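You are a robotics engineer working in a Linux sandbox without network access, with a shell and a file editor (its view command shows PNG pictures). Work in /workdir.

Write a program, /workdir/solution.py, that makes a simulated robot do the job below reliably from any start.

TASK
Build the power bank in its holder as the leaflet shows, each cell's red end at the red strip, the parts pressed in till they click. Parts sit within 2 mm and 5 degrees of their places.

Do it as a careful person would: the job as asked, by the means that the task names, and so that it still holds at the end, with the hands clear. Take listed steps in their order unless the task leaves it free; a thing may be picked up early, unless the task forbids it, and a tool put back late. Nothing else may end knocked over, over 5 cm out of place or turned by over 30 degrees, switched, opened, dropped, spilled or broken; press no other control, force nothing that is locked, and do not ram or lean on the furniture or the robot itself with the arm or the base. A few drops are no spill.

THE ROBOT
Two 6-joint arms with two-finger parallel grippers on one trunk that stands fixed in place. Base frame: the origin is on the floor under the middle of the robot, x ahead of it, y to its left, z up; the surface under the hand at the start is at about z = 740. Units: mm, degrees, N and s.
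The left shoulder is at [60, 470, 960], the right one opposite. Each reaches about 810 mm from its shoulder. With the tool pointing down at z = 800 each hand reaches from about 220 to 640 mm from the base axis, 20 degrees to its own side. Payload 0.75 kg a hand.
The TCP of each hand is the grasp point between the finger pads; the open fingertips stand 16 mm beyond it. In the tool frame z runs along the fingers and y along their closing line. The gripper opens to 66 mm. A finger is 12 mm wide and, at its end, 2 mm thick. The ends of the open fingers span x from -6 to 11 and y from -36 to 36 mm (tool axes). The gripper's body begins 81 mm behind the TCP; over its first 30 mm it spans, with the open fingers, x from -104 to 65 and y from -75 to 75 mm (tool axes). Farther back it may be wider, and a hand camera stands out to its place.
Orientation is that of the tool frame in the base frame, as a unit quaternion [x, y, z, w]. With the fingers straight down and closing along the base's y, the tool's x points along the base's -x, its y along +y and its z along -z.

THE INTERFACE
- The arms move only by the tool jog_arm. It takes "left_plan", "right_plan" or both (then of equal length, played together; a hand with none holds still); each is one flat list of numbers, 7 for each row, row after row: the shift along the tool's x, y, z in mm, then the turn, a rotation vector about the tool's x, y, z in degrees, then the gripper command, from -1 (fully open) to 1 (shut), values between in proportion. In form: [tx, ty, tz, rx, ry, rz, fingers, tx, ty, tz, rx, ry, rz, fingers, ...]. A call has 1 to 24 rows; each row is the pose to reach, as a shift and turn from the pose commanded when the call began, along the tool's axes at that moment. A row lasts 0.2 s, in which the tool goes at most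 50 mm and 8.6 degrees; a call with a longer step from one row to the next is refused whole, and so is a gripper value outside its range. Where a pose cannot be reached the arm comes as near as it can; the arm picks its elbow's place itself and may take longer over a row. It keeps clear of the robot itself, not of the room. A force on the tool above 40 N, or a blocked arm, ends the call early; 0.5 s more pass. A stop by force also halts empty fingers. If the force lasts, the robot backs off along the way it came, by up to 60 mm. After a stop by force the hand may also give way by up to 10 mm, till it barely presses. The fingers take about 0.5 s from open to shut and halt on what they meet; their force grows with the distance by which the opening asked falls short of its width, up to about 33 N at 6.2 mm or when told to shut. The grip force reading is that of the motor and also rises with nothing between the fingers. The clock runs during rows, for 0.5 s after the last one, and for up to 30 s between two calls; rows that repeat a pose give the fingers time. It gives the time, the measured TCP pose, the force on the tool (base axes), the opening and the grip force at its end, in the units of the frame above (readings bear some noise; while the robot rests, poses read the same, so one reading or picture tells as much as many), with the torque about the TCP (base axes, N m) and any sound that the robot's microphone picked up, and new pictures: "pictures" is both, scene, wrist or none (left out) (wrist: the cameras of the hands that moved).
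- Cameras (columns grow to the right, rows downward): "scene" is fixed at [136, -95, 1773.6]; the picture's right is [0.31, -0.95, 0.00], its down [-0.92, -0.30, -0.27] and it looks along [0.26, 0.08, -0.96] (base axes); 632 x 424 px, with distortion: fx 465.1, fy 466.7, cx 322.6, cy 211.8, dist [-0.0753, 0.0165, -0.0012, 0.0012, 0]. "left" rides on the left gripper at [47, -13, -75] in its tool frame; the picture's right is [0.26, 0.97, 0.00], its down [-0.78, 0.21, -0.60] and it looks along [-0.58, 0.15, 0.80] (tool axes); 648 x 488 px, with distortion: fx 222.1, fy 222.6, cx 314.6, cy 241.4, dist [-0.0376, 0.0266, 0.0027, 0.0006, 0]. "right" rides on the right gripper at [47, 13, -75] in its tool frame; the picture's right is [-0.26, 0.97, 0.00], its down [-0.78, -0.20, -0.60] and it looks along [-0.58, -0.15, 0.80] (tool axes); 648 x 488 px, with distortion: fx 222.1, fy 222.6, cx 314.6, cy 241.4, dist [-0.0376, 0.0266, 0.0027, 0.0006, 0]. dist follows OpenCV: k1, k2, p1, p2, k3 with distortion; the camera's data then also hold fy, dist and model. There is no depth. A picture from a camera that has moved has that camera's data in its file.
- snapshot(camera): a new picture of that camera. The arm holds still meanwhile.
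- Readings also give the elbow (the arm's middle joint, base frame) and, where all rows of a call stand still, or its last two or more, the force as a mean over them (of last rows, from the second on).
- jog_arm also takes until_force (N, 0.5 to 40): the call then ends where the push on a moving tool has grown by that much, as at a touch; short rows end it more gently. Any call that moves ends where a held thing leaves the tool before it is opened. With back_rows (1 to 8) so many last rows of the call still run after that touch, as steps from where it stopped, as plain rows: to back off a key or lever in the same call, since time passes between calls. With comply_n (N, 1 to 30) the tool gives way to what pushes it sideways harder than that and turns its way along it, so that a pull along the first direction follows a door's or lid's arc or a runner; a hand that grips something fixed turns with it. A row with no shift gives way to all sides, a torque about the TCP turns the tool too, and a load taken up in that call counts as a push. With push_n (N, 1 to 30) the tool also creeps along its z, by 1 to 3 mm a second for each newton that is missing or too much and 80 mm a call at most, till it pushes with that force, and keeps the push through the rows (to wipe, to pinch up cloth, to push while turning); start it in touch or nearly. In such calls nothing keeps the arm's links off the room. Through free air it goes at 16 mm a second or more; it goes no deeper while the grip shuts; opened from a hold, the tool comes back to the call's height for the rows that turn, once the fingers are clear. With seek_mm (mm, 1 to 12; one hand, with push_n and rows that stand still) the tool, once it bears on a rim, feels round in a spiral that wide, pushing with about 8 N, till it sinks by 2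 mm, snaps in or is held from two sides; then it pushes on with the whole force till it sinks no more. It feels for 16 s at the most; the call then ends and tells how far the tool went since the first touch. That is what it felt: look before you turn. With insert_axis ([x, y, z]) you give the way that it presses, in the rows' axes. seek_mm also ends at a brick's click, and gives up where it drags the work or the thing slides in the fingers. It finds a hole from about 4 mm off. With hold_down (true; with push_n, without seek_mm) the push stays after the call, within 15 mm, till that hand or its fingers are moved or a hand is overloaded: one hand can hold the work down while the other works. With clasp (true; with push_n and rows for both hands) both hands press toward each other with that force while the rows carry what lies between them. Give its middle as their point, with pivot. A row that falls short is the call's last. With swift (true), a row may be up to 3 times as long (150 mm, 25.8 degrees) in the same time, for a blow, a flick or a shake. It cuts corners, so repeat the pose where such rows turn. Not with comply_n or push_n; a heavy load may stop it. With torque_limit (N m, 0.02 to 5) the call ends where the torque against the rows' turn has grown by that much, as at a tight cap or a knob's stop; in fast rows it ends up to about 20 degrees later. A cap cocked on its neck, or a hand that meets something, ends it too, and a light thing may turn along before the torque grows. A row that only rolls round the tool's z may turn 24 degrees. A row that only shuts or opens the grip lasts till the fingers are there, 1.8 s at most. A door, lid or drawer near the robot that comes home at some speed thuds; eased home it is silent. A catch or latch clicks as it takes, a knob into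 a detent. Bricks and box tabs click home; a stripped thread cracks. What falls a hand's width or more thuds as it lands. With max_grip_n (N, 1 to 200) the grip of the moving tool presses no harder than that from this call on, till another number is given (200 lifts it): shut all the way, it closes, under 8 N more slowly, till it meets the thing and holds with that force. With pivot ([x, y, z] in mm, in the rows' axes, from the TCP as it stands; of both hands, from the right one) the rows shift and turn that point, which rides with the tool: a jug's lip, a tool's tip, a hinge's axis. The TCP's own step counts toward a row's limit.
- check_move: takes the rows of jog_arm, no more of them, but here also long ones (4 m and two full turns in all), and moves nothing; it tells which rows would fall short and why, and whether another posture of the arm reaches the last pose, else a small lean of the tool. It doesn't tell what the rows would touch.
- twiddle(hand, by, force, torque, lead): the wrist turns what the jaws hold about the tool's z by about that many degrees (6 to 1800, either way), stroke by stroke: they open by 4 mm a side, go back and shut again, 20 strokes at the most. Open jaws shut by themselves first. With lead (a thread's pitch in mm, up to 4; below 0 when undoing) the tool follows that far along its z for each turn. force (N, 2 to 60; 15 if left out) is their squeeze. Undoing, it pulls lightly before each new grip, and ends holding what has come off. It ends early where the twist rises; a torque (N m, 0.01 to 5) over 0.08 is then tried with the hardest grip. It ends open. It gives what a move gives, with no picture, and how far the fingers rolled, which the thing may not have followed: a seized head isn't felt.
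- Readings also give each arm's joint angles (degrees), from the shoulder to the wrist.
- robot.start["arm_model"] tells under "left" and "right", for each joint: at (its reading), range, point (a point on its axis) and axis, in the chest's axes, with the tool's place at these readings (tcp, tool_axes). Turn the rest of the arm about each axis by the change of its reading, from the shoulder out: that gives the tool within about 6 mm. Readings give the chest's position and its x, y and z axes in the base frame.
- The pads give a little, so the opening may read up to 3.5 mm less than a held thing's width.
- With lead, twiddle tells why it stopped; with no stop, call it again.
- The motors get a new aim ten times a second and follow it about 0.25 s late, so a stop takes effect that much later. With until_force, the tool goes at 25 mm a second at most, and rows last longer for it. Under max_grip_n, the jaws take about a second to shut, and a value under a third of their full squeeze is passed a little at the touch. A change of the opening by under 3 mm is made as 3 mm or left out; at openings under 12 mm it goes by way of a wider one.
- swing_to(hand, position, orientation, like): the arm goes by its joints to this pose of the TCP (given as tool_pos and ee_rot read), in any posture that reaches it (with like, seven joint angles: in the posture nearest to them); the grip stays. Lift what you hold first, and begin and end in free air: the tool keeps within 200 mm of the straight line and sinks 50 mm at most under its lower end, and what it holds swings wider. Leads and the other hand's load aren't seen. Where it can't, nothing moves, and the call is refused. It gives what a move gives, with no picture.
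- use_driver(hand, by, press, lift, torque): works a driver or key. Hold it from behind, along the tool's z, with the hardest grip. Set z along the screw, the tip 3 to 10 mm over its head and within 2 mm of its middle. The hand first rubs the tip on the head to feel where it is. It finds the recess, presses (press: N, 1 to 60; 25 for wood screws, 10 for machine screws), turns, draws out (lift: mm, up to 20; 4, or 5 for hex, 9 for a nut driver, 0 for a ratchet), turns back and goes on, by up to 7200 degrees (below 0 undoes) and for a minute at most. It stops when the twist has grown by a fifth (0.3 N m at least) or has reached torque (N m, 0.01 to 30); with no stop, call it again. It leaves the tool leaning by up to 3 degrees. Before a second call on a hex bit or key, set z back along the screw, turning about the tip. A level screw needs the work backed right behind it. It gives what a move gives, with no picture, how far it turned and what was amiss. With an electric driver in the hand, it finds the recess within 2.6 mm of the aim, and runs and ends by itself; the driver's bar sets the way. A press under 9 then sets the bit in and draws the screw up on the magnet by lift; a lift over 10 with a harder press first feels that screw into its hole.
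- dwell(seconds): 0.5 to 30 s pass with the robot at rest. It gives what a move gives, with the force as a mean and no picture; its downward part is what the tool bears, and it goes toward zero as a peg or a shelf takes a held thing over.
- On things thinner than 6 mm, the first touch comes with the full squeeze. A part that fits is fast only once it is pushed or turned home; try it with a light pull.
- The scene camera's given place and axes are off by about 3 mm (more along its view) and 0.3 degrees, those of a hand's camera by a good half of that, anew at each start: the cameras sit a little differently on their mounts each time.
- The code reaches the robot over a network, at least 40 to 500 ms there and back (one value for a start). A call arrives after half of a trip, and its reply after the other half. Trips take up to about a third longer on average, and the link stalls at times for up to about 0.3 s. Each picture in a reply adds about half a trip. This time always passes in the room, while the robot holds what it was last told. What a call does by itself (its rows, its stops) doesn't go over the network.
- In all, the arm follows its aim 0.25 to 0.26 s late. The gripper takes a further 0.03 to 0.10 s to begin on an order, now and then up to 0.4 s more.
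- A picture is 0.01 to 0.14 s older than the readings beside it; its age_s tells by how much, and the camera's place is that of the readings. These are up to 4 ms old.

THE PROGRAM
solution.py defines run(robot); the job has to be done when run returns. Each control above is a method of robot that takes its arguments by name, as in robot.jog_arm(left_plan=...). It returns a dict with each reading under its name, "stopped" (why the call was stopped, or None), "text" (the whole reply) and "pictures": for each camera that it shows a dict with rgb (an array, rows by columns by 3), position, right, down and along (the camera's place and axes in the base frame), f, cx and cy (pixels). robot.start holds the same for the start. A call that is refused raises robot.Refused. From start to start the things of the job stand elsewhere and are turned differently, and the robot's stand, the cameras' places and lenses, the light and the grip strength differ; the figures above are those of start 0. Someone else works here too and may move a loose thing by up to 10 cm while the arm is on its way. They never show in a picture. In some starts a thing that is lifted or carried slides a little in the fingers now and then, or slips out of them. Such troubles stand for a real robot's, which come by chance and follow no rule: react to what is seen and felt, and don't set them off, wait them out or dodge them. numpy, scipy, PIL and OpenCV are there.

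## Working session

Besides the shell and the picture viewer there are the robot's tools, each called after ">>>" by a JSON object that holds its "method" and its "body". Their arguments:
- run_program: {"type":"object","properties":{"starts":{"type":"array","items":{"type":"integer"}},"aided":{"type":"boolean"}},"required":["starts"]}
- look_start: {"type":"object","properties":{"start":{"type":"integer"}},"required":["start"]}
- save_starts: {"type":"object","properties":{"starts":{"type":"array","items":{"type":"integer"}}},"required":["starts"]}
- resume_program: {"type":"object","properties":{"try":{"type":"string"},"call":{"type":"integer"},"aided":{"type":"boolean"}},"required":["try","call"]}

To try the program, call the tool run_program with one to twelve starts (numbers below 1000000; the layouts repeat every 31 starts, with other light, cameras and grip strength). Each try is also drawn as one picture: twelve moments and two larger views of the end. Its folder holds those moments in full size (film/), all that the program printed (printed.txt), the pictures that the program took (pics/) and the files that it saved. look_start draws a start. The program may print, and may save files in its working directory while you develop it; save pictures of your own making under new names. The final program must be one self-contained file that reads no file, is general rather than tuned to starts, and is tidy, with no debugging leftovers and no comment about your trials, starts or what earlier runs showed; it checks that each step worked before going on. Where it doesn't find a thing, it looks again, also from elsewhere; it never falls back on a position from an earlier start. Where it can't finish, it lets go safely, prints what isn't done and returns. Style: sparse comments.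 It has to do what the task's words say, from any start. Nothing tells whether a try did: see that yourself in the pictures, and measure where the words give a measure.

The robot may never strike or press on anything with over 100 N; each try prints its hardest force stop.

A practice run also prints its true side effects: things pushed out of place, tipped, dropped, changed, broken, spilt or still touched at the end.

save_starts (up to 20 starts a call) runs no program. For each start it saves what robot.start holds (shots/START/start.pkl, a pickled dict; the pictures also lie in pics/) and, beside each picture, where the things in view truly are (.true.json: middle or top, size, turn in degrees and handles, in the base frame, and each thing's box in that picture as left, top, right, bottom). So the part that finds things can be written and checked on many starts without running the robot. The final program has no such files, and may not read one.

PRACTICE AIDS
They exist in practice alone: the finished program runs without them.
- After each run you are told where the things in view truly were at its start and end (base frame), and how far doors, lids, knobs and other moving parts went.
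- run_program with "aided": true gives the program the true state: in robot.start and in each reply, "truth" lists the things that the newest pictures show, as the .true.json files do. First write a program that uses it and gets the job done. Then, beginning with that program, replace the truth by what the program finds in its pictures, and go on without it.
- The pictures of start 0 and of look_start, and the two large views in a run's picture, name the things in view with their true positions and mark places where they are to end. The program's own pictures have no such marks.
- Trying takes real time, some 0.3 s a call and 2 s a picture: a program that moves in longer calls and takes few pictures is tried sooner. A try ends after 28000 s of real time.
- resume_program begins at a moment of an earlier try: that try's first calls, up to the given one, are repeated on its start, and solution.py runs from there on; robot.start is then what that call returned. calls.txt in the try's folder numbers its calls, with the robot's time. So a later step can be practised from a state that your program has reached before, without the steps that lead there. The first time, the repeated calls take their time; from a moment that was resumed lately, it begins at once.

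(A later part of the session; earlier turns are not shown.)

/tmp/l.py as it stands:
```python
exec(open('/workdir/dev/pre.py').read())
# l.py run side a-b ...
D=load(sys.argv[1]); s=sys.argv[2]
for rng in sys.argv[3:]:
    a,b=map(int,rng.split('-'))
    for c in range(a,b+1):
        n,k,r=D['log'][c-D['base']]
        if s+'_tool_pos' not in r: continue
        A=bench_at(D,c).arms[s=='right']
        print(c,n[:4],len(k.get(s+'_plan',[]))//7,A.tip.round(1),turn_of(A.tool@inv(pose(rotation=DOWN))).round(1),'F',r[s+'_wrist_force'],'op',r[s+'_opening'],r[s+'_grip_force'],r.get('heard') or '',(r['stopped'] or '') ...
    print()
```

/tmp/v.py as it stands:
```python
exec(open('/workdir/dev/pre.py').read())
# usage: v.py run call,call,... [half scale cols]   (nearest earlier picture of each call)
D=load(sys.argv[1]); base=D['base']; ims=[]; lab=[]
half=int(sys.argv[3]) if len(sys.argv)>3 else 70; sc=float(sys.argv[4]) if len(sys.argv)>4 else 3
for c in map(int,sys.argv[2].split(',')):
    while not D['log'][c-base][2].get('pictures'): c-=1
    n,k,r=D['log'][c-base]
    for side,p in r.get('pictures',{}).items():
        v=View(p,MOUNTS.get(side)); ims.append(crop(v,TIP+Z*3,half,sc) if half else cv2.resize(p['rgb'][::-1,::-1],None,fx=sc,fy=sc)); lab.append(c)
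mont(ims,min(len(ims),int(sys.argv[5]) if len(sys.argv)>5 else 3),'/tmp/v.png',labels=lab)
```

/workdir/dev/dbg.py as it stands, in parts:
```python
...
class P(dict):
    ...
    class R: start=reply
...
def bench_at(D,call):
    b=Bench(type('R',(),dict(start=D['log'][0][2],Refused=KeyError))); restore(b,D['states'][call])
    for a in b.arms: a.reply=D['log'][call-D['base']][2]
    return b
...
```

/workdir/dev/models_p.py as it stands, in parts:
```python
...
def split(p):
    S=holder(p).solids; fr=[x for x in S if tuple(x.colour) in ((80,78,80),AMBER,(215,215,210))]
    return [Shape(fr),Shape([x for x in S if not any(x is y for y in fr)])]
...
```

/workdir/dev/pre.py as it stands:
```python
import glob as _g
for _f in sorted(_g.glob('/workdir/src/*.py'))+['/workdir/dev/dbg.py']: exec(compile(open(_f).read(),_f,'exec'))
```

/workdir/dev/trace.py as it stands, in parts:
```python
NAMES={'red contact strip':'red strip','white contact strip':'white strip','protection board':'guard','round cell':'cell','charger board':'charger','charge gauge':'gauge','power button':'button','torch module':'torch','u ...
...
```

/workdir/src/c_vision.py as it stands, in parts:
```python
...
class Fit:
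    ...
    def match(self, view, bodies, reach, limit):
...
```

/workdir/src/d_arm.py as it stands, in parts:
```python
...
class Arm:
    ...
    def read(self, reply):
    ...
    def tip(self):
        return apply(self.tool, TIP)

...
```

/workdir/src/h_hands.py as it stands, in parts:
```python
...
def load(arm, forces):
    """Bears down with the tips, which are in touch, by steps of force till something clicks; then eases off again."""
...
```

```bash
cd /workdir && grep -B4 "SETBACK in pick" runs/070_start4/trace.txt runs/070_start12/trace.txt | cut -c15-190; cat > /tmp/oor.py <<'EOF'
exec(open('/workdir/dev/pre.py').read())
for run,c in (('070_start4',375),('070_start12',569)):
    D=load(run)
    for k in range(c-2,c+1):
        n,kw,r=D['log'][k]; A=bench_at(D,k).arms[0]
        print(run,k,n,len(kw.get('left_plan',[]))//7,A.q.round(),A.tip.round(),[ (x,r[x]) for x in r if 'reach' in x],r['left_elbow'])
EOF
python /tmp/oor.py
```

```text
4/trace.txt-373  look [-0.09 -0.   -1.  ] 123
4/trace.txt-373 EXAMINE cell True [296.3 256.9 751.3] z[-0.14 -0.07  0.99] h25 true [296 255 753] t8 y-65 740-767
4/trace.txt-373 PLAN cell pick:l/25@0 seat:l/12@0
4/trace.txt-374  refit [ 1.  -0.5 -0.7] [-0. -0.  1.] sc 1.24 sh 0.88 [297.3 256.3 750.6] z[-0.15 -0.07  0.99] h26 true [296 255 753] t8 y-65 740-767
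4/trace.txt:375 SETBACK in pick left hand out of reach, approached as far as the arm can

12/trace.txt-566 EXAMINE cell True [244.5 203.3 749.7] z[-0.01  0.02  1.  ] h-57 true [238 204 749] t163 y34 738-761
12/trace.txt-566 PLAN cell pick:l/14@0 seat:l/4@0
12/trace.txt-567  refit [-0.3 -0.  -2.4] [ 1.  0. -0.] sc 1.10 sh 0.60 [244.3 203.3 747.4] z[-0.15 -0.09  0.98] h-57 true [238 204 749] t163 y34 738-761
12/trace.txt-568  refit [0.2 0.1 0.3] [-0. -0.  0.] sc 1.12 sh 0.62 [244.5 203.4 747.6] z[-0.15 -0.09  0.98] h-57 true [238 204 749] t163 y34 738-761
12/trace.txt:569 SETBACK in pick left hand out of reach, approached as far as the arm can
070_start4 373 jog_arm 18 [-53.  13. 133.  19.  31. 106.] [280. 248. 777.] [] [136.0, 368.9, 1237.9]
070_start4 374 jog_arm 15 [-63.  11. 138.  44.  38.  53.] [269. 270. 792.] [] [111.0, 367.0, 1243.0]
070_start4 375 jog_arm 12 [-62.  15. 136.  45.  36.  52.] [281. 267. 777.] [('left hand out of reach, approached as far as the arm can', "row 6 (row 6: the arm would meet the robot's body; short by 6.0 mm and 0.0 degrees)")] [124.0, 352.1, 1235.1]
070_start12 567 jog_arm 14 [-57.   7. 139.  21.  28. 159.] [253. 236. 789.] [] [113.9, 388.2, 1250.1]
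070_start12 568 jog_arm 12 [-61.  15. 135.  24.  26. 152.] [246. 206. 765.] [] [125.1, 354.2, 1234.9]
070_start12 569 jog_arm 7 [-61.  15. 135.  25.  26. 150.] [245. 206. 761.] [('left hand out of reach, approached as far as the arm can', "row 3 (row 3: the arm would meet the robot's body; short by 4.0 mm and 0.0 degrees)")] [127.0, 350.1, 1232.9]
```

>>> {"method": "run_program", "body": {"starts": [17,18,20,22,23,25], "aided": true}}

```text
start 17: the program ran to its end; ended at 1566 s after 709 calls; force stops 0; side effects: none; picture: runs/071_start17/film.png
truly, at the start (base frame, mm): red contact strip middle [590.0, 246.0, 754.0], turned -87.0 degrees; white contact strip middle [544.0, 244.0, 754.0], turned -87.0 degrees; protection board middle [526.0, -188.0, 754.0], turned -92.0 degrees; round cell middle [279.0, 391.0, 749.0], turned -79.0 degrees; round cell middle [368.0, 283.0, 757.0], turned 160.0 degrees; round cell middle [289.0, 185.0, 749.0], turned -3.0 degrees; round cell middle [450.0, 341.0, 753.0], turned -53.0 degrees; round cell middle [465.0, 241.0, 755.0], turned -87.0 degrees; round cell middle [515.0, 175.0, 755.0], turned -1.0 degrees; charger board middle [496.0, -270.0, 759.0], turned -96.0 degrees; charge gauge middle [588.0, -174.0, 745.0], turned -12.0 degrees; power button middle [609.0, -221.0, 744.0], turned -112.0 degrees; torch module middle [634.0, -314.0, 745.0], turned 10.0 degrees; upper shell middle [322.0, 17.0, 767.0], turned -107.0 degrees; parts board middle [472.0, 241.0, 746.0], turned -87.0 degrees; thumb nut middle [400.0, 395.0, 758.0], turned -90.0 degrees
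truly, at the end (base frame, mm): upper shell middle [485.0, 15.0, 773.0], turned -90.0 degrees; thumb nut middle [400.0, 495.0, 758.0], turned -90.0 degrees; thumb nut middle [400.0, 445.0, 758.0], turned -90.0 degrees; thumb nut middle [400.0, 545.0, 758.0], turned -90.0 degrees; rubber cushion middle [448.0, 495.0, 755.0], turned -90.0 degrees; rubber cushion middle [448.0, 445.0, 755.0], turned -90.0 degrees; thumb nut middle [400.0, 395.0, 758.0], turned -90.0 degrees; stop peg middle [492.0, 495.0, 760.0], turned -90.0 degrees; stop peg middle [492.0, 445.0, 760.0], turned -90.0 degrees; rubber cushion middle [448.0, 545.0, 755.0], turned -90.0 degrees; rubber cushion middle [448.0, 395.0, 755.0], turned -90.0 degrees; stop peg middle [492.0, 545.0, 760.0], turned -90.0 degrees; stop peg middle [492.0, 395.0, 760.0], turned -90.0 degrees; parts board middle [490.0, 470.0, 748.0], turned -90.0 degrees; cross bar middle [535.0, 470.0, 759.0], turned 0.0 degrees; cross bar middle [579.0, 470.0, 759.0], turned 0.0 degrees
360 SETBACK in seat the red strip does not go in
438 SETBACK in pick stopped in row 8 (left hand): the held thing left the tool; the commanded pose is now the measured one
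The power bank is built.
steps ch71 to110 ga160 bu203 gu242 re390 wh426 ce497 ce533 ce561 ce599 ce623 ce651 li705 | calls 709 cpu 97

start 18: the program ran to its end; ended at 1052 s after 413 calls; force stops 0; side effects: none; picture: runs/071_start18/film.png
truly, at the start (base frame, mm): red contact strip middle [638.0, 94.0, 754.0], turned -90.0 degrees; white contact strip middle [592.0, 95.0, 754.0], turned -90.0 degrees; protection board middle [655.0, -312.0, 754.0], turned -81.0 degrees; round cell middle [320.0, 115.0, 749.0], turned 60.0 degrees; round cell middle [321.0, 66.0, 749.0], turned 133.0 degrees; round cell middle [326.0, -8.0, 749.0], turned -88.0 degrees; round cell middle [510.0, 209.0, 749.0], turned -94.0 degrees; round cell middle [454.0, 107.0, 755.0], turned 17.0 degrees; round cell middle [447.0, 38.0, 755.0], turned -178.0 degrees; charger board middle [641.0, -398.0, 759.0], turned -85.0 degrees; charge gauge middle [572.0, -5.0, 748.0], turned -29.0 degrees; power button middle [395.0, -323.0, 744.0], turned 109.0 degrees; torch module middle [627.0, -89.0, 745.0], turned -177.0 degrees; upper shell middle [388.0, -146.0, 767.0], turned -71.0 degrees; lower shell middle [535.0, -135.0, 762.0], turned -90.0 degrees; parts board middle [589.0, -358.0, 747.0], turned -81.0 degrees
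truly, at the end (base frame, mm): red contact strip middle [569.0, -114.0, 767.0], turned -90.0 degrees; white contact strip middle [577.0, 95.0, 747.0], turned -90.0 degrees; protection board middle [535.0, -185.0, 767.0], turned -180.0 degrees; round cell middle [320.0, 115.0, 749.0], turned 60.0 degrees; round cell middle [321.0, 66.0, 749.0], turned 133.0 degrees; round cell middle [326.0, -8.0, 749.0], turned -88.0 degrees; round cell middle [510.0, 209.0, 749.0], turned -94.0 degrees; round cell middle [451.0, 107.0, 755.0], turned 17.0 degrees; round cell middle [446.0, 38.0, 755.0], turned -178.0 degrees; charger board middle [535.0, -207.0, 762.0], turned -90.0 degrees; charge gauge middle [535.0, -199.0, 768.0], turned -89.0 degrees; power button middle [510.0, -200.0, 768.0], turned -13.0 degrees; torch module middle [561.0, -210.0, 767.0], turned 89.0 degrees; upper shell middle [388.0, -146.0, 767.0], turned -71.0 degrees; thumb nut middle [450.0, 395.0, 758.0], turned -90.0 degrees; rubber cushion middle [498.0, 395.0, 755.0], turned -90.0 degrees
125 SETBACK in check_grip the gauge is not in the fingers as it should be
271 SETBACK in seat the button does not go in
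Stopped, since there is no way to take the white strip to its place. Not put in: white strip, cell, cell, cell, cell, cell, cell, lid.
steps ch69 to113 ga179 bu314 gu353 re403 | calls 413 cpu 78

start 20: the program ran to its end; ended at 1432 s after 683 calls; force stops 0; side effects: none; picture: runs/071_start20/film.png
truly, at the start (base frame, mm): red contact strip middle [578.0, 250.0, 754.0], turned -90.0 degrees; white contact strip middle [532.0, 250.0, 754.0], turned -90.0 degrees; protection board middle [539.0, -190.0, 754.0], turned -90.0 degrees; round cell middle [332.0, 436.0, 749.0], turned -113.0 degrees; round cell middle [355.0, 250.0, 755.0], turned 90.0 degrees; round cell middle [259.0, 271.0, 749.0], turned 177.0 degrees; round cell middle [453.0, 304.0, 755.0], turned -90.0 degrees; round cell middle [453.0, 250.0, 755.0], turned -90.0 degrees; round cell middle [397.0, 158.0, 754.0], turned -178.0 degrees; charger board middle [512.0, -273.0, 759.0], turned -94.0 degrees; charge gauge middle [595.0, 28.0, 745.0], turned 111.0 degrees; power button middle [569.0, -89.0, 744.0], turned 102.0 degrees; torch module middle [300.0, -193.0, 745.0], turned 146.0 degrees; upper shell middle [328.0, 31.0, 767.0], turned -108.0 degrees; thumb nut middle [400.0, 395.0, 758.0], turned -90.0 degrees; parts board middle [460.0, 250.0, 746.0], turned -90.0 degrees
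truly, at the end (base frame, mm): upper shell middle [485.0, 15.0, 773.0], turned -90.0 degrees; thumb nut middle [400.0, 495.0, 758.0], turned -90.0 degrees; thumb nut middle [400.0, 445.0, 758.0], turned -90.0 degrees; thumb nut middle [400.0, 545.0, 758.0], turned -90.0 degrees; rubber cushion middle [448.0, 495.0, 755.0], turned -90.0 degrees; rubber cushion middle [448.0, 445.0, 755.0], turned -90.0 degrees; thumb nut middle [400.0, 395.0, 758.0], turned -90.0 degrees; stop peg middle [492.0, 495.0, 760.0], turned -90.0 degrees; stop peg middle [492.0, 445.0, 760.0], turned -90.0 degrees; rubber cushion middle [448.0, 545.0, 755.0], turned -90.0 degrees; rubber cushion middle [448.0, 395.0, 755.0], turned -90.0 degrees; stop peg middle [492.0, 545.0, 760.0], turned -90.0 degrees; stop peg middle [492.0, 395.0, 760.0], turned -90.0 degrees; parts board middle [490.0, 470.0, 748.0], turned -90.0 degrees; cross bar middle [535.0, 470.0, 759.0], turned 0.0 degrees; cross bar middle [579.0, 470.0, 759.0], turned 0.0 degrees
281 SETBACK in seat the button does not go in
The power bank is built.
steps ch72 to154 ga204 bu328 gu361 re398 wh433 ce479 ce512 ce542 ce569 ce600 ce633 li679 | calls 683 cpu 95

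start 22: the program ran to its end; ended at 1825 s after 809 calls; force stops 0; side effects: none; picture: runs/071_start22/film.png
truly, at the start (base frame, mm): red contact strip middle [628.0, 250.0, 754.0], turned -90.0 degrees; white contact strip middle [582.0, 250.0, 754.0], turned -90.0 degrees; protection board middle [633.0, -205.0, 754.0], turned -93.0 degrees; round cell middle [405.0, 304.0, 755.0], turned -90.0 degrees; round cell middle [342.0, 243.0, 753.0], turned 119.0 degrees; round cell middle [309.0, 198.0, 749.0], turned 127.0 degrees; round cell middle [503.0, 304.0, 755.0], turned -90.0 degrees; round cell middle [489.0, 215.0, 755.0], turned -82.0 degrees; round cell middle [453.0, 79.0, 749.0], turned 180.0 degrees; charger board middle [602.0, -286.0, 759.0], turned -97.0 degrees; charge gauge middle [362.0, -268.0, 745.0], turned 128.0 degrees; power button middle [408.0, 94.0, 744.0], turned -18.0 degrees; torch module middle [493.0, -171.0, 751.0], turned -130.0 degrees; upper shell middle [369.0, -72.0, 767.0], turned -111.0 degrees; thumb nut middle [450.0, 395.0, 758.0], turned -90.0 degrees; parts board middle [510.0, 250.0, 746.0], turned -90.0 degrees
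truly, at the end (base frame, mm): round cell middle [488.0, 143.0, 749.0], turned -61.0 degrees; upper shell middle [535.0, 14.0, 773.0], turned -90.0 degrees; thumb nut middle [450.0, 445.0, 758.0], turned -90.0 degrees; thumb nut middle [450.0, 495.0, 758.0], turned -90.0 degrees; thumb nut middle [450.0, 395.0, 758.0], turned -90.0 degrees; thumb nut middle [450.0, 545.0, 758.0], turned -90.0 degrees; rubber cushion middle [498.0, 445.0, 755.0], turned -90.0 degrees; rubber cushion middle [498.0, 495.0, 755.0], turned -90.0 degrees; rubber cushion middle [498.0, 395.0, 755.0], turned -90.0 degrees; rubber cushion middle [498.0, 545.0, 755.0], turned -90.0 degrees; stop peg middle [542.0, 445.0, 760.0], turned -90.0 degrees; stop peg middle [542.0, 495.0, 760.0], turned -90.0 degrees; stop peg middle [542.0, 395.0, 760.0], turned -90.0 degrees; stop peg middle [542.0, 545.0, 760.0], turned -90.0 degrees; parts board middle [540.0, 470.0, 748.0], turned -90.0 degrees; cross bar middle [585.0, 470.0, 759.0], turned 0.0 degrees
244 SETBACK in seat the button does not go in
636 SETBACK in pick left hand out of reach, approached as far as the arm can
700 SETBACK in seat the cell does not click
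The power bank is built.
steps ch76 to121 ga168 bu288 gu338 re375 wh415 ce462 ce500 ce531 ce565 ce599 ce745 li805 | calls 809 cpu 116

start 23: the program ran to its end; ended at 1526 s after 669 calls; force stops 2, the hardest at 45 N; side effects: none; picture: runs/071_start23/film.png
truly, at the start (base frame, mm): red contact strip middle [599.0, 194.0, 754.0], turned -92.0 degrees; white contact strip middle [553.0, 195.0, 754.0], turned -92.0 degrees; protection board middle [564.0, -208.0, 754.0], turned -73.0 degrees; round cell middle [295.0, 318.0, 749.0], turned 144.0 degrees; round cell middle [376.0, 200.0, 755.0], turned 88.0 degrees; round cell middle [345.0, 139.0, 755.0], turned -170.0 degrees; round cell middle [490.0, 293.0, 753.0], turned 114.0 degrees; round cell middle [474.0, 198.0, 755.0], turned -92.0 degrees; round cell middle [515.0, 142.0, 755.0], turned -160.0 degrees; charger board middle [563.0, -295.0, 759.0], turned -77.0 degrees; charge gauge middle [326.0, -271.0, 745.0], turned -42.0 degrees; power button middle [490.0, -268.0, 750.0], turned 140.0 degrees; torch module middle [304.0, -215.0, 745.0], turned -137.0 degrees; upper shell middle [358.0, -15.0, 767.0], turned -112.0 degrees; thumb nut middle [400.0, 345.0, 758.0], turned -90.0 degrees; rubber cushion middle [448.0, 345.0, 755.0], turned -90.0 degrees
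truly, at the end (base frame, mm): red contact strip middle [519.0, -14.0, 767.0], turned -90.0 degrees; white contact strip middle [451.0, -15.0, 767.0], turned -90.0 degrees; protection board middle [485.0, -84.0, 767.0], turned 180.0 degrees; round cell middle [485.0, 19.0, 767.0], turned 90.0 degrees; round cell middle [485.0, -4.0, 767.0], turned -90.0 degrees; round cell middle [485.0, -48.0, 768.0], turned -91.0 degrees; round cell middle [489.0, 294.0, 753.0], turned 104.0 degrees; round cell middle [485.0, -26.0, 767.0], turned -90.0 degrees; round cell middle [485.0, -70.0, 768.0], turned -90.0 degrees; charger board middle [485.0, -107.0, 762.0], turned -89.0 degrees; charge gauge middle [485.0, -99.0, 768.0], turned 90.0 degrees; power button middle [460.0, -100.0, 768.0], turned 160.0 degrees; torch module middle [511.0, -110.0, 767.0], turned 91.0 degrees; upper shell middle [357.0, -14.0, 767.0], turned -112.0 degrees; thumb nut middle [400.0, 495.0, 758.0], turned -90.0 degrees; thumb nut middle [400.0, 445.0, 758.0], turned -90.0 degrees
80 SETBACK in pick right hand out of reach, approached as far as the arm can
239 SETBACK in seat the button does not go in
327 SETBACK in confirm the guard is not in its place
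663 SHOVE False [0. 0. 0.]
664 SHOVE False [0. 0. 0.]
665 SHOVE False [0. 0. 0.]
Stopped, since there is no way to take the cell to its place. Not put in: cell, lid.
steps ch70 to128 ga173 bu275 gu365 re404 wh443 ce491 ce542 ce590 ce620 ce652 | calls 669 cpu 159

start 25: the program ran to its end; ended at 1999 s after 837 calls; force stops 0; side effects: none; picture: runs/071_start25/film.png
truly, at the start (base frame, mm): red contact strip middle [628.0, 350.0, 754.0], turned -90.0 degrees; white contact strip middle [582.0, 350.0, 754.0], turned -90.0 degrees; protection board middle [585.0, -98.0, 754.0], turned -92.0 degrees; round cell middle [326.0, 438.0, 749.0], turned -23.0 degrees; round cell middle [364.0, 358.0, 755.0], turned -120.0 degrees; round cell middle [330.0, 268.0, 752.0], turned 108.0 degrees; round cell middle [513.0, 446.0, 753.0], turned -124.0 degrees; round cell middle [503.0, 350.0, 755.0], turned -90.0 degrees; round cell middle [373.0, 187.0, 749.0], turned -135.0 degrees; charger board middle [555.0, -180.0, 759.0], turned -96.0 degrees; charge gauge middle [629.0, 98.0, 745.0], turned 36.0 degrees; power button middle [552.0, -71.0, 750.0], turned 177.0 degrees; torch module middle [437.0, -8.0, 745.0], turned 179.0 degrees; upper shell middle [357.0, 80.0, 767.0], turned -80.0 degrees; parts board middle [512.0, -131.0, 747.0], turned -92.0 degrees; parts board middle [510.0, 350.0, 746.0], turned -90.0 degrees
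truly, at the end (base frame, mm): red contact strip middle [569.0, 136.0, 767.0], turned -90.0 degrees; white contact strip middle [501.0, 135.0, 767.0], turned 90.0 degrees; protection board middle [534.0, 66.0, 767.0], turned 0.0 degrees; round cell middle [535.0, 146.0, 767.0], turned -90.0 degrees; round cell middle [535.0, 124.0, 767.0], turned -90.0 degrees; round cell middle [535.0, 102.0, 768.0], turned -90.0 degrees; round cell middle [535.0, 191.0, 767.0], turned 89.0 degrees; round cell middle [535.0, 80.0, 768.0], turned -89.0 degrees; round cell middle [535.0, 169.0, 767.0], turned -90.0 degrees; charger board middle [535.0, 43.0, 762.0], turned -90.0 degrees; charge gauge middle [535.0, 51.0, 768.0], turned 90.0 degrees; torch module middle [561.0, 39.0, 767.0], turned 89.0 degrees; upper shell middle [413.0, 121.0, 762.0], turned -98.0 degrees; thumb nut middle [450.0, 495.0, 758.0], turned -90.0 degrees; rubber cushion middle [498.0, 495.0, 755.0], turned -90.0 degrees; rubber cushion middle [498.0, 545.0, 755.0], turned -90.0 degrees
191 SET DOWN
191 FETCH True
311 SETBACK in seat the button does not go in
370 SETBACK in check_grip the guard is not in the fingers as it should be
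557 SETBACK in seat the white strip does not go in
566 SET DOWN
828 SETBACK in lay_lid right hand out of reach, approached as far as the arm can
Stopped, since the lid cannot be reached. Not put in: lid.
steps ch117 to172 ga238 bu345 gu414 re453 wh603 ce635 ce665 ce694 ce726 ce773 ce818 | calls 837 cpu 118
```

```bash
cd /workdir && sed -n '/^6[0-9][0-9] /p;/^7[0-4][0-9] /p' runs/071_start22/trace.txt | grep -v "look" | cut -c1-200 | head -70
```

```text
608 STOCK short 1.09 [ 558 -235  748] | long  1.01 [505 251 746] | lid 1.22 [368 -71 766]
618 STOCK short 1.06 [ 559 -235  748] | long  0.84 [505 252 746] | lid 1.19 [369 -72 766]
629 STOCK short 1.11 [ 558 -235  748] | long  0.78 [506 253 746] | lid 1.21 [367 -72 766] | cell 1.01 [311 189 749]
631 EXAMINE cell True [313.1 189.1 749.2] z[-0.   -0.01  1.  ] h35 true [315 189 749] t160 y125 737-761
631 PLAN cell pick:l/24@0 seat:l/20@0
634  refit [ 0.4 -1.7 -2.5] [ 0. -0.  0.] sc 1.06 sh 0.81 [313.5 187.4 746.7] z[-0.01 -0.01  1.  ] h35 true [315 189 749] t160 y125 737-761
635  refit [-1.1  0.2  0.7] [-0.  0. -0.] sc 1.27 sh 0.84 [312.4 187.6 747.4] z[-0.01 -0.01  1.  ] h35 true [315 189 749] t160 y125 737-761
636 SETBACK in pick left hand out of reach, approached as far as the arm can
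642 EXAMINE cell True [312.6 188.3 749.7] z[-0.02 -0.01  1.  ] h35 true [315 189 749] t160 y125 737-761
642 PLAN cell pick:l/17@0 seat:l/16@0
644  refit [ 1.6  2.  -3.2] [-0.  0. -1.] sc 0.96 sh 0.49 [314.2 190.3 746.5] z[-0.01 -0.01  1.  ] h34 true [315 189 749] t160 y125 737-761
645  refit [ 0.1 -0.9  1.3] [-0. -0.  0.] sc 1.05 sh 0.53 [314.3 189.4 747.8] z[-0.01 -0.01  1.  ] h35 true [315 189 749] t160 y125 737-761
649  hold d [-0.1  0.1 -1.1] [ 0.  0. -0.] sh 0.61 op 16.9 true [313 189 782] t160 y125 770-794
649  picked
649 PLAN cell seat:l/16@1
650  hold d [ 0.1  0.1 -0. ] [-0.   0.1  0.1] sh 0.78 op 16.9 true [532  93 807] t150 y93 791-822
650  bearing True [-1.9  0.8  1.5] sh 0.73 rel [-3.9  2.7 39.5] [-0.   3.9  0.1] sh 0.80 true [532  93 807] t150 y93 791-822
651  bearing True [-0.3  0.1 -0.1] sh 0.70 rel [-4.8 -1.3 29.3] [-0.   7.9 -0.3] sh 0.84 true [531  89 797] t148 y95 779-815
655  bearing True [-0.1  0.1 -0.3] sh 0.70 rel [-3.6 -0.1 23.3] [-0.   7.9 -0.1] sh 0.81 true [532  90 791] t148 y95 774-809
657  bearing True [ 0.4 -0.3 -1. ] sh 0.69 rel [-0.3 -0.2  5. ] [-0.   2.8 -0.1] sh 0.73 true [535  90 773] t150 y92 758-788
657  touch [-0.3 -0.2  5. ] ends [-0.2 -0.1  6.5] [-0.3 -0.3  3.4] true [535  90 773] t150 y92 758-788
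662  bearing True [ 1.3 -0.9 -2.8] sh 0.69 
673  load False 5 [-8.7 -0.8 -8. ] [0.4, -0.5, 36.2] 
675  bearing True [-1.3  0.7  2.4] sh 0.70 
686  load False 5 [-7.6  1.  -5.4] [2.3, -2.4, 34.5] 
688  bearing True [-0.5 -0.2  0.4] sh 0.62 
699  load False 5 [ -6.    1.3 -12.2] [5.5, -4.0, 30.8] 
700 SETBACK in seat the cell does not click
705 EXAMINE cell True [534.1  68.8 772.8] z[0.02 0.   1.  ] h5 true [535  69 774] t58 y-88 761-788
705 PLAN cell pick:l/25@24 rest:l/16@24 pick:l/24@0 seat:l/20@0
707  refit [-1.5 -2.3 -2.5] [ 0. -1. -1.] sc 1.12 sh 0.93 [532.6  66.5 770.4] z[-0.01  0.34  0.94] h3 true [535  69 774] t58 y-88 761-788
708  refit [-0.7 -0.1  0.1] [ 0. -0.  0.] sc 1.10 sh 0.90 [531.8  66.5 770.5] z[-0.01  0.34  0.94] h4 true [535  69 774] t58 y-88 761-788
717  hold d [-1.6  0.2  0.6] [-0.  -0.2  0. ] sh 0.62 op 17.3 true [535  69 804] t58 y-87 791-817
717  picked
717 PLAN cell rest:l/17@27 pick:l/24@0 seat:l/20@0
718  bearing True [-0.6  1.2 -1.3] sh 0.90 rel [-150.1    0.1   25.1] [  0.   -1.  -41.5] sh 0.74 true [387 -21 797] t38 y-133 783-811
722 PLAN cell pick:l/24@0 seat:l/20@0
723  refit [ 0.9 -1.8 -2.3] [-1. -1.  0.] sc 1.19 sh 0.96 [387.9 -21.6 779.1] z[-0.01  0.01  1.  ] h-41 true [390 -22 782] t31 y-131 770-795
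724  refit [-0.3  0.2  0.2] [-0. -0.  0.] sc 1.25 sh 0.98 [387.6 -21.4 779.3] z[-0.02  0.01  1.  ] h-41 true [390 -22 782] t31 y-131 770-795
728  hold d [-0.2 -0.  -0.7] [-0.   0.9  0.1] sh 0.86 op 16.9 true [391 -19 814] t32 y-130 802-827
728  picked
728 PLAN cell seat:l/19@1
729  hold d [-0.2  0.1  0.6] [-0.  -1.8  0.1] sh 0.82 op 16.9 true [536  93 809] t32 y-86 793-825
729  bearing True [ 1.4 -0.1 -0.1] sh 0.85 rel [ 2.1  1.5 40.3] [-0.   7.3 -0.3] sh 0.84 true [536  93 809] t32 y-86 793-825
730  bearing True [-0.2 -0.2 -0.2] sh 0.85 rel [-3.5 -0.3 26.4] [-0.   7.8  0.5] sh 0.86 true [531  91 795] t34 y-85 779-811
732  bearing True [0.2 0.8 1. ] sh 0.82 rel [ 0.2 -0.8  6.2] [-0.   2.  -0.3] sh 0.91 true [535  90 774] t33 y-89 761-787
732  touch [ 0.2 -0.8  6.2] ends [ 0.2 -0.6  7.2] [ 0.2 -0.9  5.1] true [535  90 774] t33 y-89 761-787
736  bearing True [ 0.1 -0.3  0.1] sh 0.80 
743  load True 1 [ 1.2  0.5 -2.6] [-1.3, 1.7, 12.7] 
745 DONE cell
746 EXAMINE lid True [367.5 -72.9 765.8] z[-0.01 -0.01  1.  ] h-21 true [369 -72 767] t0 y-111 760-773
746  clasp left [ 0.07 -0.34 -0.94] [ 1.   -0.    0.07] [0.1 0.1 0.1 0. ]
746  clasp right [ 0.13  0.28 -0.95] [ 0.99 -0.    0.14] [0.5 0.  0.7 0.6]
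747  bearing True [-1.1 -1.2  1.2] sh 0.93 
```

```bash
cd /workdir && grep -m1 STOCK runs/071_start22/trace.txt | cut -c1-400; sed -n '/^5[6-9][0-9] /p' runs/071_start22/trace.txt | grep -v "look" | cut -c1-200 | head -30; cat > /tmp/tc.py <<'EOF'
exec(open('/workdir/dev/pre.py').read())
# tc.py run a-b [name] : true places of cells per call with pictures
D=load(sys.argv[1]); a,b=map(int,sys.argv[2].split('-')); nm=sys.argv[3] if len(sys.argv)>3 else 'cell'; last=None
for c in range(a,b+1):
    n,k,r=D['log'][c-D['base']]
    if r.get('heard'): print(c,'heard',r['heard'])
    if r.get('pictures') and 'truth' in r:
        s=' '.join(str(tuple(int(v) for v in t['centre'])).replace(' ','') for t in sorted(r['truth'],key=lambda t:t['centre'][1]) if NAMES.get(t['name'])==nm)
        if s!=last: print(c,s)
        last=s
EOF
python /tmp/tc.py 071_start22 575-706; rm -f /tmp/v.png; python /tmp/v.py 071_start22 657,662,675,688,705 110 1.4 5
```

```text
35 STOCK short 1.11 [ 559 -235  748] | long  0.97 [507 249 746] | lid 1.18 [368 -72 766] | cell 1.17 [488 215 754] | cell 1.15 [501 304 754] | cell 1.09 [403 303 753] | cell 1.00 [452  81 749] | cell 0.98 [341 243 753] | charg 0.89 [ 601 -285  760] | red s 1.07 [626 250 756] | white 0.89 [580 249 754] | guard 1.00 [ 633 -204  755] | torch 1.22 [ 492 -170  751] | butto 1.29 [407  95 746] | gauge 1.
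563  load True 1 [-0.8  0.6 -5. ] [4.1, -4.2, 11.6] 
565 DONE cell
566 EXAMINE cell True [399.7 304.5 755.8] z[-0.02  0.    1.  ] h0 true [403 305 755] t4 y-90 745-765
566 PLAN cell pick:l/17@0 seat:l/16@0
567  refit [-0.2 -0.7 -1.4] [-0.  0.  0.] sc 1.26 sh 0.96 [399.5 303.8 754.4] z[-0.02  0.    1.  ] h1 true [403 305 755] t4 y-90 745-765
568  refit [-0.3  0.7  0.3] [ 0. -0. -0.] sc 1.34 sh 0.98 [399.2 304.5 754.7] z[-0.02  0.    1.  ] h1 true [403 305 755] t4 y-90 745-765
575  hold d [ 0.3  0.  -0.5] [ 0.2  1.6 -0.3] sh 0.95 op 16.9 true [401 305 790] t4 y-89 780-799
575  picked
575 PLAN cell seat:l/15@-1
576  hold d [-0.5  0.1  0.3] [-0.1 -3.3  0.4] sh 0.56 op 16.9 true [533  69 806] t16 y-89 791-821
576  bearing True [0.9 0.2 1. ] sh 0.84 rel [-1.4 -0.5 38.5] [-0.   8.8 -1.2] sh 0.57 true [533  69 806] t16 y-89 791-821
577  bearing True [ 0.1  0.1 -0.1] sh 0.83 rel [-3.4 -0.1 28.5] [-0.   7.6  0.1] sh 0.63 true [532  69 796] t15 y-88 781-811
581  bearing True [-0.4 -0.2 -0.1] sh 0.83 rel [-4.8 -0.2 24.3] [-0.  8.  0.] sh 0.76 true [531  69 792] t15 y-88 777-807
586  bearing True [-0.1  0.3  0.2] sh 0.87 rel [-0.7 -0.4  5.3] [-0.   3.3  0.3] sh 0.90 true [535  69 774] t14 y-89 761-786
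586  touch [-0.7 -0.4  5.3] ends [-0.6 -0.6  7.1] [-0.7 -0.3  3.4] true [535  69 774] t14 y-89 761-786
590  bearing True [-0.  -0.3  0.1] sh 0.86 
597  load True 1 [ 0.3  0.3 -1.8] [4.3, -1.9, 13.1] 
599 DONE cell
575 (535,-20,768) (535,2,768) (535,24,767) (535,46,767) (315,189,749) (401,305,790)
576 (535,-20,767) (535,2,767) (535,24,768) (535,46,768) (533,69,806) (315,189,749)
577 (535,-20,767) (535,2,767) (535,24,768) (535,46,768) (532,69,796) (315,189,749)
581 (535,-20,767) (535,2,767) (535,24,768) (535,46,768) (531,69,792) (315,189,749)
586 (535,-20,768) (535,2,768) (535,24,767) (535,46,767) (535,69,774) (315,189,749)
596 heard snap
600 (535,-20,768) (535,2,768) (535,24,767) (535,46,767) (535,69,767) (315,189,749)
649 (535,-20,768) (535,2,768) (535,24,767) (535,46,767) (535,69,767) (313,189,782)
650 (535,-20,768) (535,2,768) (535,24,767) (535,46,767) (535,69,767) (532,93,807)
651 (535,-20,768) (535,2,768) (535,24,767) (535,46,767) (535,69,767) (531,89,797)
655 (535,-20,768) (535,2,768) (535,24,767) (535,46,767) (535,69,767) (532,90,791)
657 (535,-20,768) (535,2,767) (535,24,767) (535,46,767) (535,68,767) (535,90,773)
662 (534,-19,770) (534,3,770) (534,25,770) (534,47,771) (534,70,774) (534,89,778)
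664 heard pop
675 (535,-20,768) (535,3,768) (535,25,767) (535,47,767) (535,69,774) (520,94,793)
688 (535,-20,768) (535,2,768) (535,25,767) (535,47,767) (535,69,774) (547,91,796)
705 (535,-19,768) (535,3,768) (535,25,767) (535,47,767) (535,69,774) (527,118,799)
```

View /tmp/v.png

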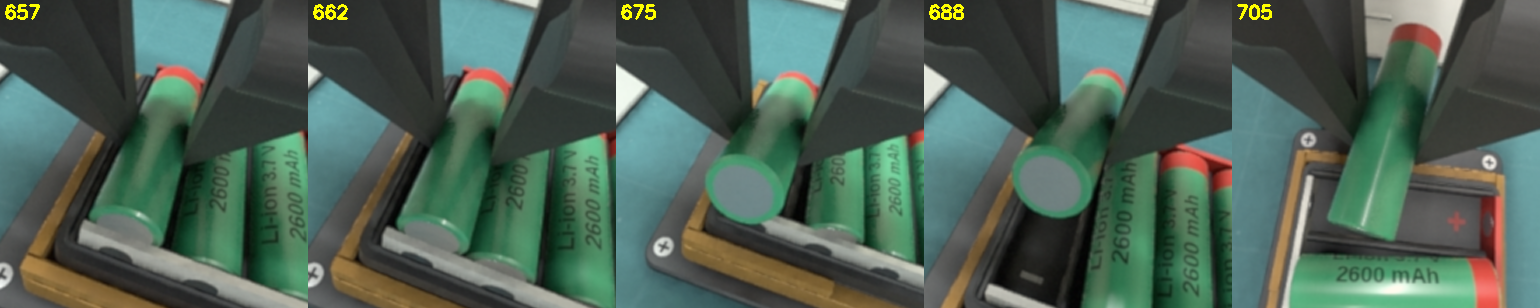

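```bash
cd /workdir && python /tmp/l.py 071_start22 left 655-666 586-591 | cut -c1-170; cat > /tmp/rel.py <<'EOF'
exec(open('/workdir/dev/pre.py').read())
import re
# openings at the release of cells
for d in sorted(sum([_g.glob('/workdir/runs/'+a+'*') for a in sys.argv[1:]],[])):
    L=open(d+'/trace.txt').read().splitlines(); D=None; name=None; out=[]
    for l in L:
        if 'PLAN' in l: name=l.split()[2]; side='left' if 'seat:l' in l else 'right'
        m=re.match(r'(\d+)  touch \[(.*?)\]',l)
        if m and name=='cell':
            D=D or load(d.split('/')[-1]); c=int(m.group(1)); R=[D['log'][k][2] for k in range(c,c+6)]
            out.append('%s z%.0f:'%(c,float(m.group(2).split()[2]))+'/'.join('%.1f'%r[side+'_opening'] for r in R[1:4] if side+'_opening' in r))
    pops=[k for k,(n,kw,r) in enumerate((D or load(d.split('/')[-1]))['log']) if 'pop' in str(r.get('heard'))]
    print(d[-7:],*out,'pops',pops)
EOF
python /tmp/rel.py 067 070 071
```

```text
656 jog_ 19 [534.7  90.3 769.3] [ -9.8 -14.    1.9] F [11.2, -8.0, -1.4] op 16.9 33.4  
658 jog_ 3 [535.3  89.4 768.5] [-10.3 -14.1   2.2] F [11.8, -8.3, -2.3] op 20.5 0.1  
659 jog_ 3 [535.3  89.4 768.5] [-10.3 -14.2   2.1] F [10.9, -7.3, -1.8] op 20.5 0.1  
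660 jog_ 8 [533.7  90.2 775. ] [ -9.9 -13.4   2.3] F [5.7, -5.8, -11.4] op 20.2 4.9  
661 swin 0 [533.8  90.2 774.3] [-10.2 -13.4   2.5] F [-0.1, 0.0, -1.0] op 20.2 4.1  
662 jog_ 6 [534.6  88.9 772.1] [-10.5 -11.5   2.9] F [9.8, -9.0, -8.9] op 17.3 28.9  
663 jog_ 8 [534.4  89.2 771.7] [-10.5 -12.9   3.1] F [21.4, -18.3, -5.3] op 17.3 28.4  
664 jog_ 3 [533.3  91.3 782.2] [-10.1 -13.8   2.2] F [13.7, -10.0, -3.8] op 17.3 28.5 pop 
665 jog_ 3 [532.4  95.1 780.1] [ -9.5 -13.    2.6] F [-11.6, 8.5, 1.3] op 17.3 28.7  
666 jog_ 3 [533.   91.4 779.6] [-10.  -13.2   2.8] F [-9.3, 7.6, 1.5] op 17.3 29.0  

587 jog_ 3 [532.   69.4 771.2] [  24.2  -14.8 -175.6] F [4.1, -2.0, -2.5] op 22.0 0.0  
588 jog_ 8 [530.3  71.  785.7] [  23.4  -14.  -175.9] F [1.4, -0.7, -6.4] op 22.0 0.1  
589 swin 0 [529.2  71.9 785.7] [  23.   -13.6 -176. ] F [-7.4, 6.6, -0.1] op 22.0 0.0  
590 jog_ 5 [532.2  68.9 784. ] [  22.7  -13.1 -176. ] F [-11.9, 11.1, 1.6] op 7.9 0.0  
591 jog_ 5 [533.2  68.9 782.2] [  23.   -13.5 -175.9] F [2.2, -2.5, 4.4] op 8.3 0.4  

start14 479 z6:22.0/22.0/22.0 507 z5:22.0/22.0/22.0 538 z5:21.8/21.8/21.8 577 z5:22.0/22.0/22.0 610 z5:22.0/22.0/22.0 646 z5:22.0/22.0/22.0 pops []
start19 pops []
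_start2 pops []
start21 375 z9:22.1/22.1/22.1 426 z6:22.1/22.1/22.1 474 z7:17.1/17.1/17.1 481 z7:22.1/22.1/22.1 513 z7:22.1/22.1/22.1 551 z6:21.8/21.8/21.8 587 z6:22.1/22.1/22.1 pops []
start24 409 z5:22.2/22.2/22.2 441 z5:22.2/22.2/22.2 476 z5:21.9/21.9/21.9 510 z14:17.1/17.1/17.1 516 z4:21.9/21.9/21.9 547 z4:21.9/21.9/21.9 605 z5:22.2/22.2/22.2 pops []
_start9 546 z11:22.1/22.1/22.1 596 z5:22.1/22.1/22.1 629 z8:22.1/22.1/22.1 662 z6:22.1/22.1/22.1 692 z5:22.1/22.1/22.1 744 z5:22.1/22.1/22.1 pops [69]
start11 449 z11:21.9/21.9/21.9 486 z6:21.9/21.9/21.9 517 z5:21.9/21.9/21.9 547 z6:22.2/22.2/22.2 578 z5:22.2/22.2/22.2 608 z4:21.9/21.9/21.9 pops []
start12 458 z5:22.1/22.1/22.1 494 z5:21.8/22.1/22.1 523 z5:22.1/22.1/22.1 552 z5:22.1/22.1/22.1 595 z5:22.1/22.1/22.1 621 z4:22.1/22.1/22.1 pops []
start13 432 z8:22.2/22.2/22.2 481 z5:22.2/22.2/22.2 530 z6:22.2/22.2/22.2 564 z5:22.2/22.2/22.2 621 z6:21.8/21.8/21.8 651 z15:16.8/16.8/16.8 657 z6:21.8/21.8/21.8 pops []
start15 421 z6:22.0/22.0/22.0 476 z6:22.1/22.1/22.1 544 z6:22.1/22.1/22.1 581 z6:22.1/22.1/22.1 608 z6:21.8/21.8/21.8 641 z6:22.0/22.0/22.0 pops []
start16 475 z9:22.0/22.0/22.0 528 z6:22.0/22.0/22.0 575 z8:22.0/22.0/22.0 605 z6:22.0/22.0/22.0 636 z6:22.0/22.0/22.0 667 z6:22.0/22.0/22.0 pops []
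_start4 331 z7:22.1/22.1/22.1 358 z5:22.1/22.1/22.1 401 z5:21.8/22.1/22.1 436 z5:22.1/22.1/22.1 468 z6:22.1/22.1/22.1 503 z6:22.4/21.8/21.8 pops []
start17 484 z5:22.0/22.0/22.0 520 z4:22.0/22.0/22.0 550 z5:21.8/21.8/21.8 588 z5:22.0/22.0/22.0 613 z4:22.0/22.0/22.0 640 z4:22.4/22.0/22.0 pops []
start18 pops []
start20 458 z11:17.1/17.1/17.1 465 z10:21.9/21.9/21.9 499 z6:21.9/21.9/21.9 529 z5:21.9/21.9/21.9 556 z5:22.2/22.2/22.2 588 z5:21.9/21.9/21.9 620 z6:21.9/21.9/21.9 pops []
start22 449 z8:22.0/22.0/22.0 486 z6:22.0/22.0/22.0 518 z5:22.0/22.0/22.0 552 z5:22.0/22.0/22.0 586 z5:22.0/22.0/22.0 657 z5:20.5/20.5/20.2 732 z6:22.0/22.0/22.0 pops [664]
start23 478 z6:22.1/22.1/22.1 529 z6:22.1/22.1/22.1 578 z6:22.1/22.1/22.1 607 z6:22.1/22.1/22.1 639 z4:22.1/22.1/22.1 pops []
start25 622 z4:22.1/22.1/22.1 652 z4:22.1/22.1/22.1 681 z6:22.1/22.1/22.1 713 z5:22.1/22.1/22.1 760 z6:22.1/22.1/22.1 806 z6:22.1/22.1/22.1 pops []
```

```bash
cd /workdir && python /tmp/l.py 067_start9 right 60-71 | cut -c1-150; sed -n '/^[56][0-9] /p;/^7[0-9] /p' runs/067_start9/trace.txt | grep -v look | cut -c1-160 | tail -12; cat > /tmp/snd.py <<'EOF'
exec(open('/workdir/dev/pre.py').read())
for d in sorted(sum([_g.glob('/workdir/runs/'+a+'*') for a in sys.argv[1:]],[])):
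    D=load(d.split('/')[-1]); print(d[-11:],*[(k+D['base'],str(r['heard'])) for k,(n,kw,r) in enumerate(D['log']) if r.get('heard') and r['heard']!='snap'],'snaps',sum(str(r.get('heard')).count('snap') for n,kw,r in D['log']))
EOF
python /tmp/snd.py 066 067 070 071; python /tmp/tc.py 067_start9 55-110 charger
```

```text
60 swin 0 [ 495.6 -111.3  781.4] [  9.5   6.9 -89.1] F [3.9, 2.6, 0.2] op 37.8 0.1  
61 jog_ 7 [494.5 -99.8 772.4] [ 10.1   6.9 -89.2] F [-10.3, -7.9, 2.4] op 0.0 25.4  
62 jog_ 6 [493.5 -97.1 767.6] [  9.8   6.7 -89.2] F [-9.3, -8.7, 2.3] op 0.0 25.9  
63 jog_ 3 [491.1 -98.5 764.8] [  9.3   6.9 -89.1] F [1.1, 2.2, 3.1] op 0.0 25.9  
64 jog_ 3 [493.1 -98.7 766.7] [  9.3   6.8 -89. ] F [-3.5, -1.3, -4.7] op 0.0 25.6  
65 jog_ 6 [493.1 -98.2 762.9] [  9.8   7.  -89.2] F [-2.1, -1.9, 7.8] op 0.0 26.2  
66 jog_ 3 [493.2 -98.4 762.7] [  9.7   7.  -89.2] F [-6.9, -4.8, 17.2] op 0.0 25.1  
67 jog_ 3 [493.2 -98.6 762.5] [  9.7   7.  -89.2] F [-4.0, -2.1, 22.5] op 0.0 26.0 snap 
68 jog_ 2 [493.3 -98.2 762.3] [  9.6   7.  -89.2] F [-6.9, -4.9, 7.6] op 0.0 25.3  
69 jog_ 8 [494.1 -97.7 778.7] [  9.4   7.  -89.4] F [3.7, 2.7, -4.7] op 0.0 25.8 pop 
70 jog_ 8 [493.4 -98.8 804.5] [  9.1   6.9 -89.7] F [-0.1, -0.6, -5.7] op 0.0 26.3  
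71 jog_ 8 [414.3 -69.6 776.9] [  8.7   5.  -86. ] F [2.1, 1.0, 3.7] op 0.0 25.8  

50  bearing True [-0.5  0.1  0.2] sh 0.87 rel [1.6 1.8 7.1] [-0.1 -0.4  0.1] sh 0.65 true [ 487 -104  770] t1 y-90 766-775
56  load False 1 [-0.2 -0.  -0. ] [4.0, 3.2, 9.8] 
57  bearing True [-0.   0.2 -0.1] sh 0.92 rel [ 0.4 -0.2  0.2] [-0.1  0.2  0.2] sh 0.60 true [ 486 -106  764] t1 y-90 759-768
57  touch [ 0.4 -0.2  0.2] ends [ 0.4 -0.3  0.3] [ 0.4 -0.1  0.1] true [ 486 -106  764] t1 y-90 759-768
61  bearing True [ 0.4 -0.4 -0. ] sh 0.86 
68  load True 2 [ 0.2 -0.  -0.5] [-4.0, -2.1, 22.5] 
70 DONE charger
73 EXAMINE torch True [419.3 -52.5 745. ] z[0.22 0.98 0.  ] h35 true [411 -58 745] t90 y167 740-750
73 PLAN torch pick:r/0@-1 rest:r/0@-1 pick:r/54@-1 seat:r/36@-1
76  refit [ 0.3 -2.2 -3.6] [ 0. -0.  0.] sc 1.08 sh 0.88 [419.6 -54.7 741.4] z[0.22 0.98 0.  ] h44 true [411 -58 745] t90 y167 740-750
77  refit [-0.1  0.1 -0.2] [ 0.  0. -0.] sc 1.10 sh 0.92 [419.5 -54.5 741.2] z[0.22 0.97 0.  ] h63 true [411 -58 745] t90 y167 740-750
/066_start0 snaps 2
066_start10 snaps 11
/066_start2 (86, 'thud, thud') snaps 1
/066_start7 (618, 'pop') snaps 6
/066_start8 snaps 11
/066_start9 snaps 4
067_start14 snaps 11
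067_start19 snaps 2
/067_start2 snaps 2
067_start21 snaps 11
067_start24 snaps 11
/067_start9 (69, 'pop') (158, 'snap, snap') snaps 12
070_start11 snaps 11
070_start12 snaps 11
070_start13 snaps 11
070_start15 snaps 11
070_start16 snaps 11
/070_start4 snaps 11
071_start17 snaps 11
071_start18 snaps 4
071_start20 snaps 11
071_start22 (664, 'pop') snaps 11
071_start23 snaps 9
071_start25 snaps 10
57 (486,-106,764)
61 (485,-106,763)
67 heard snap
69 heard pop
108 heard snap
110 (485,-107,764)
```

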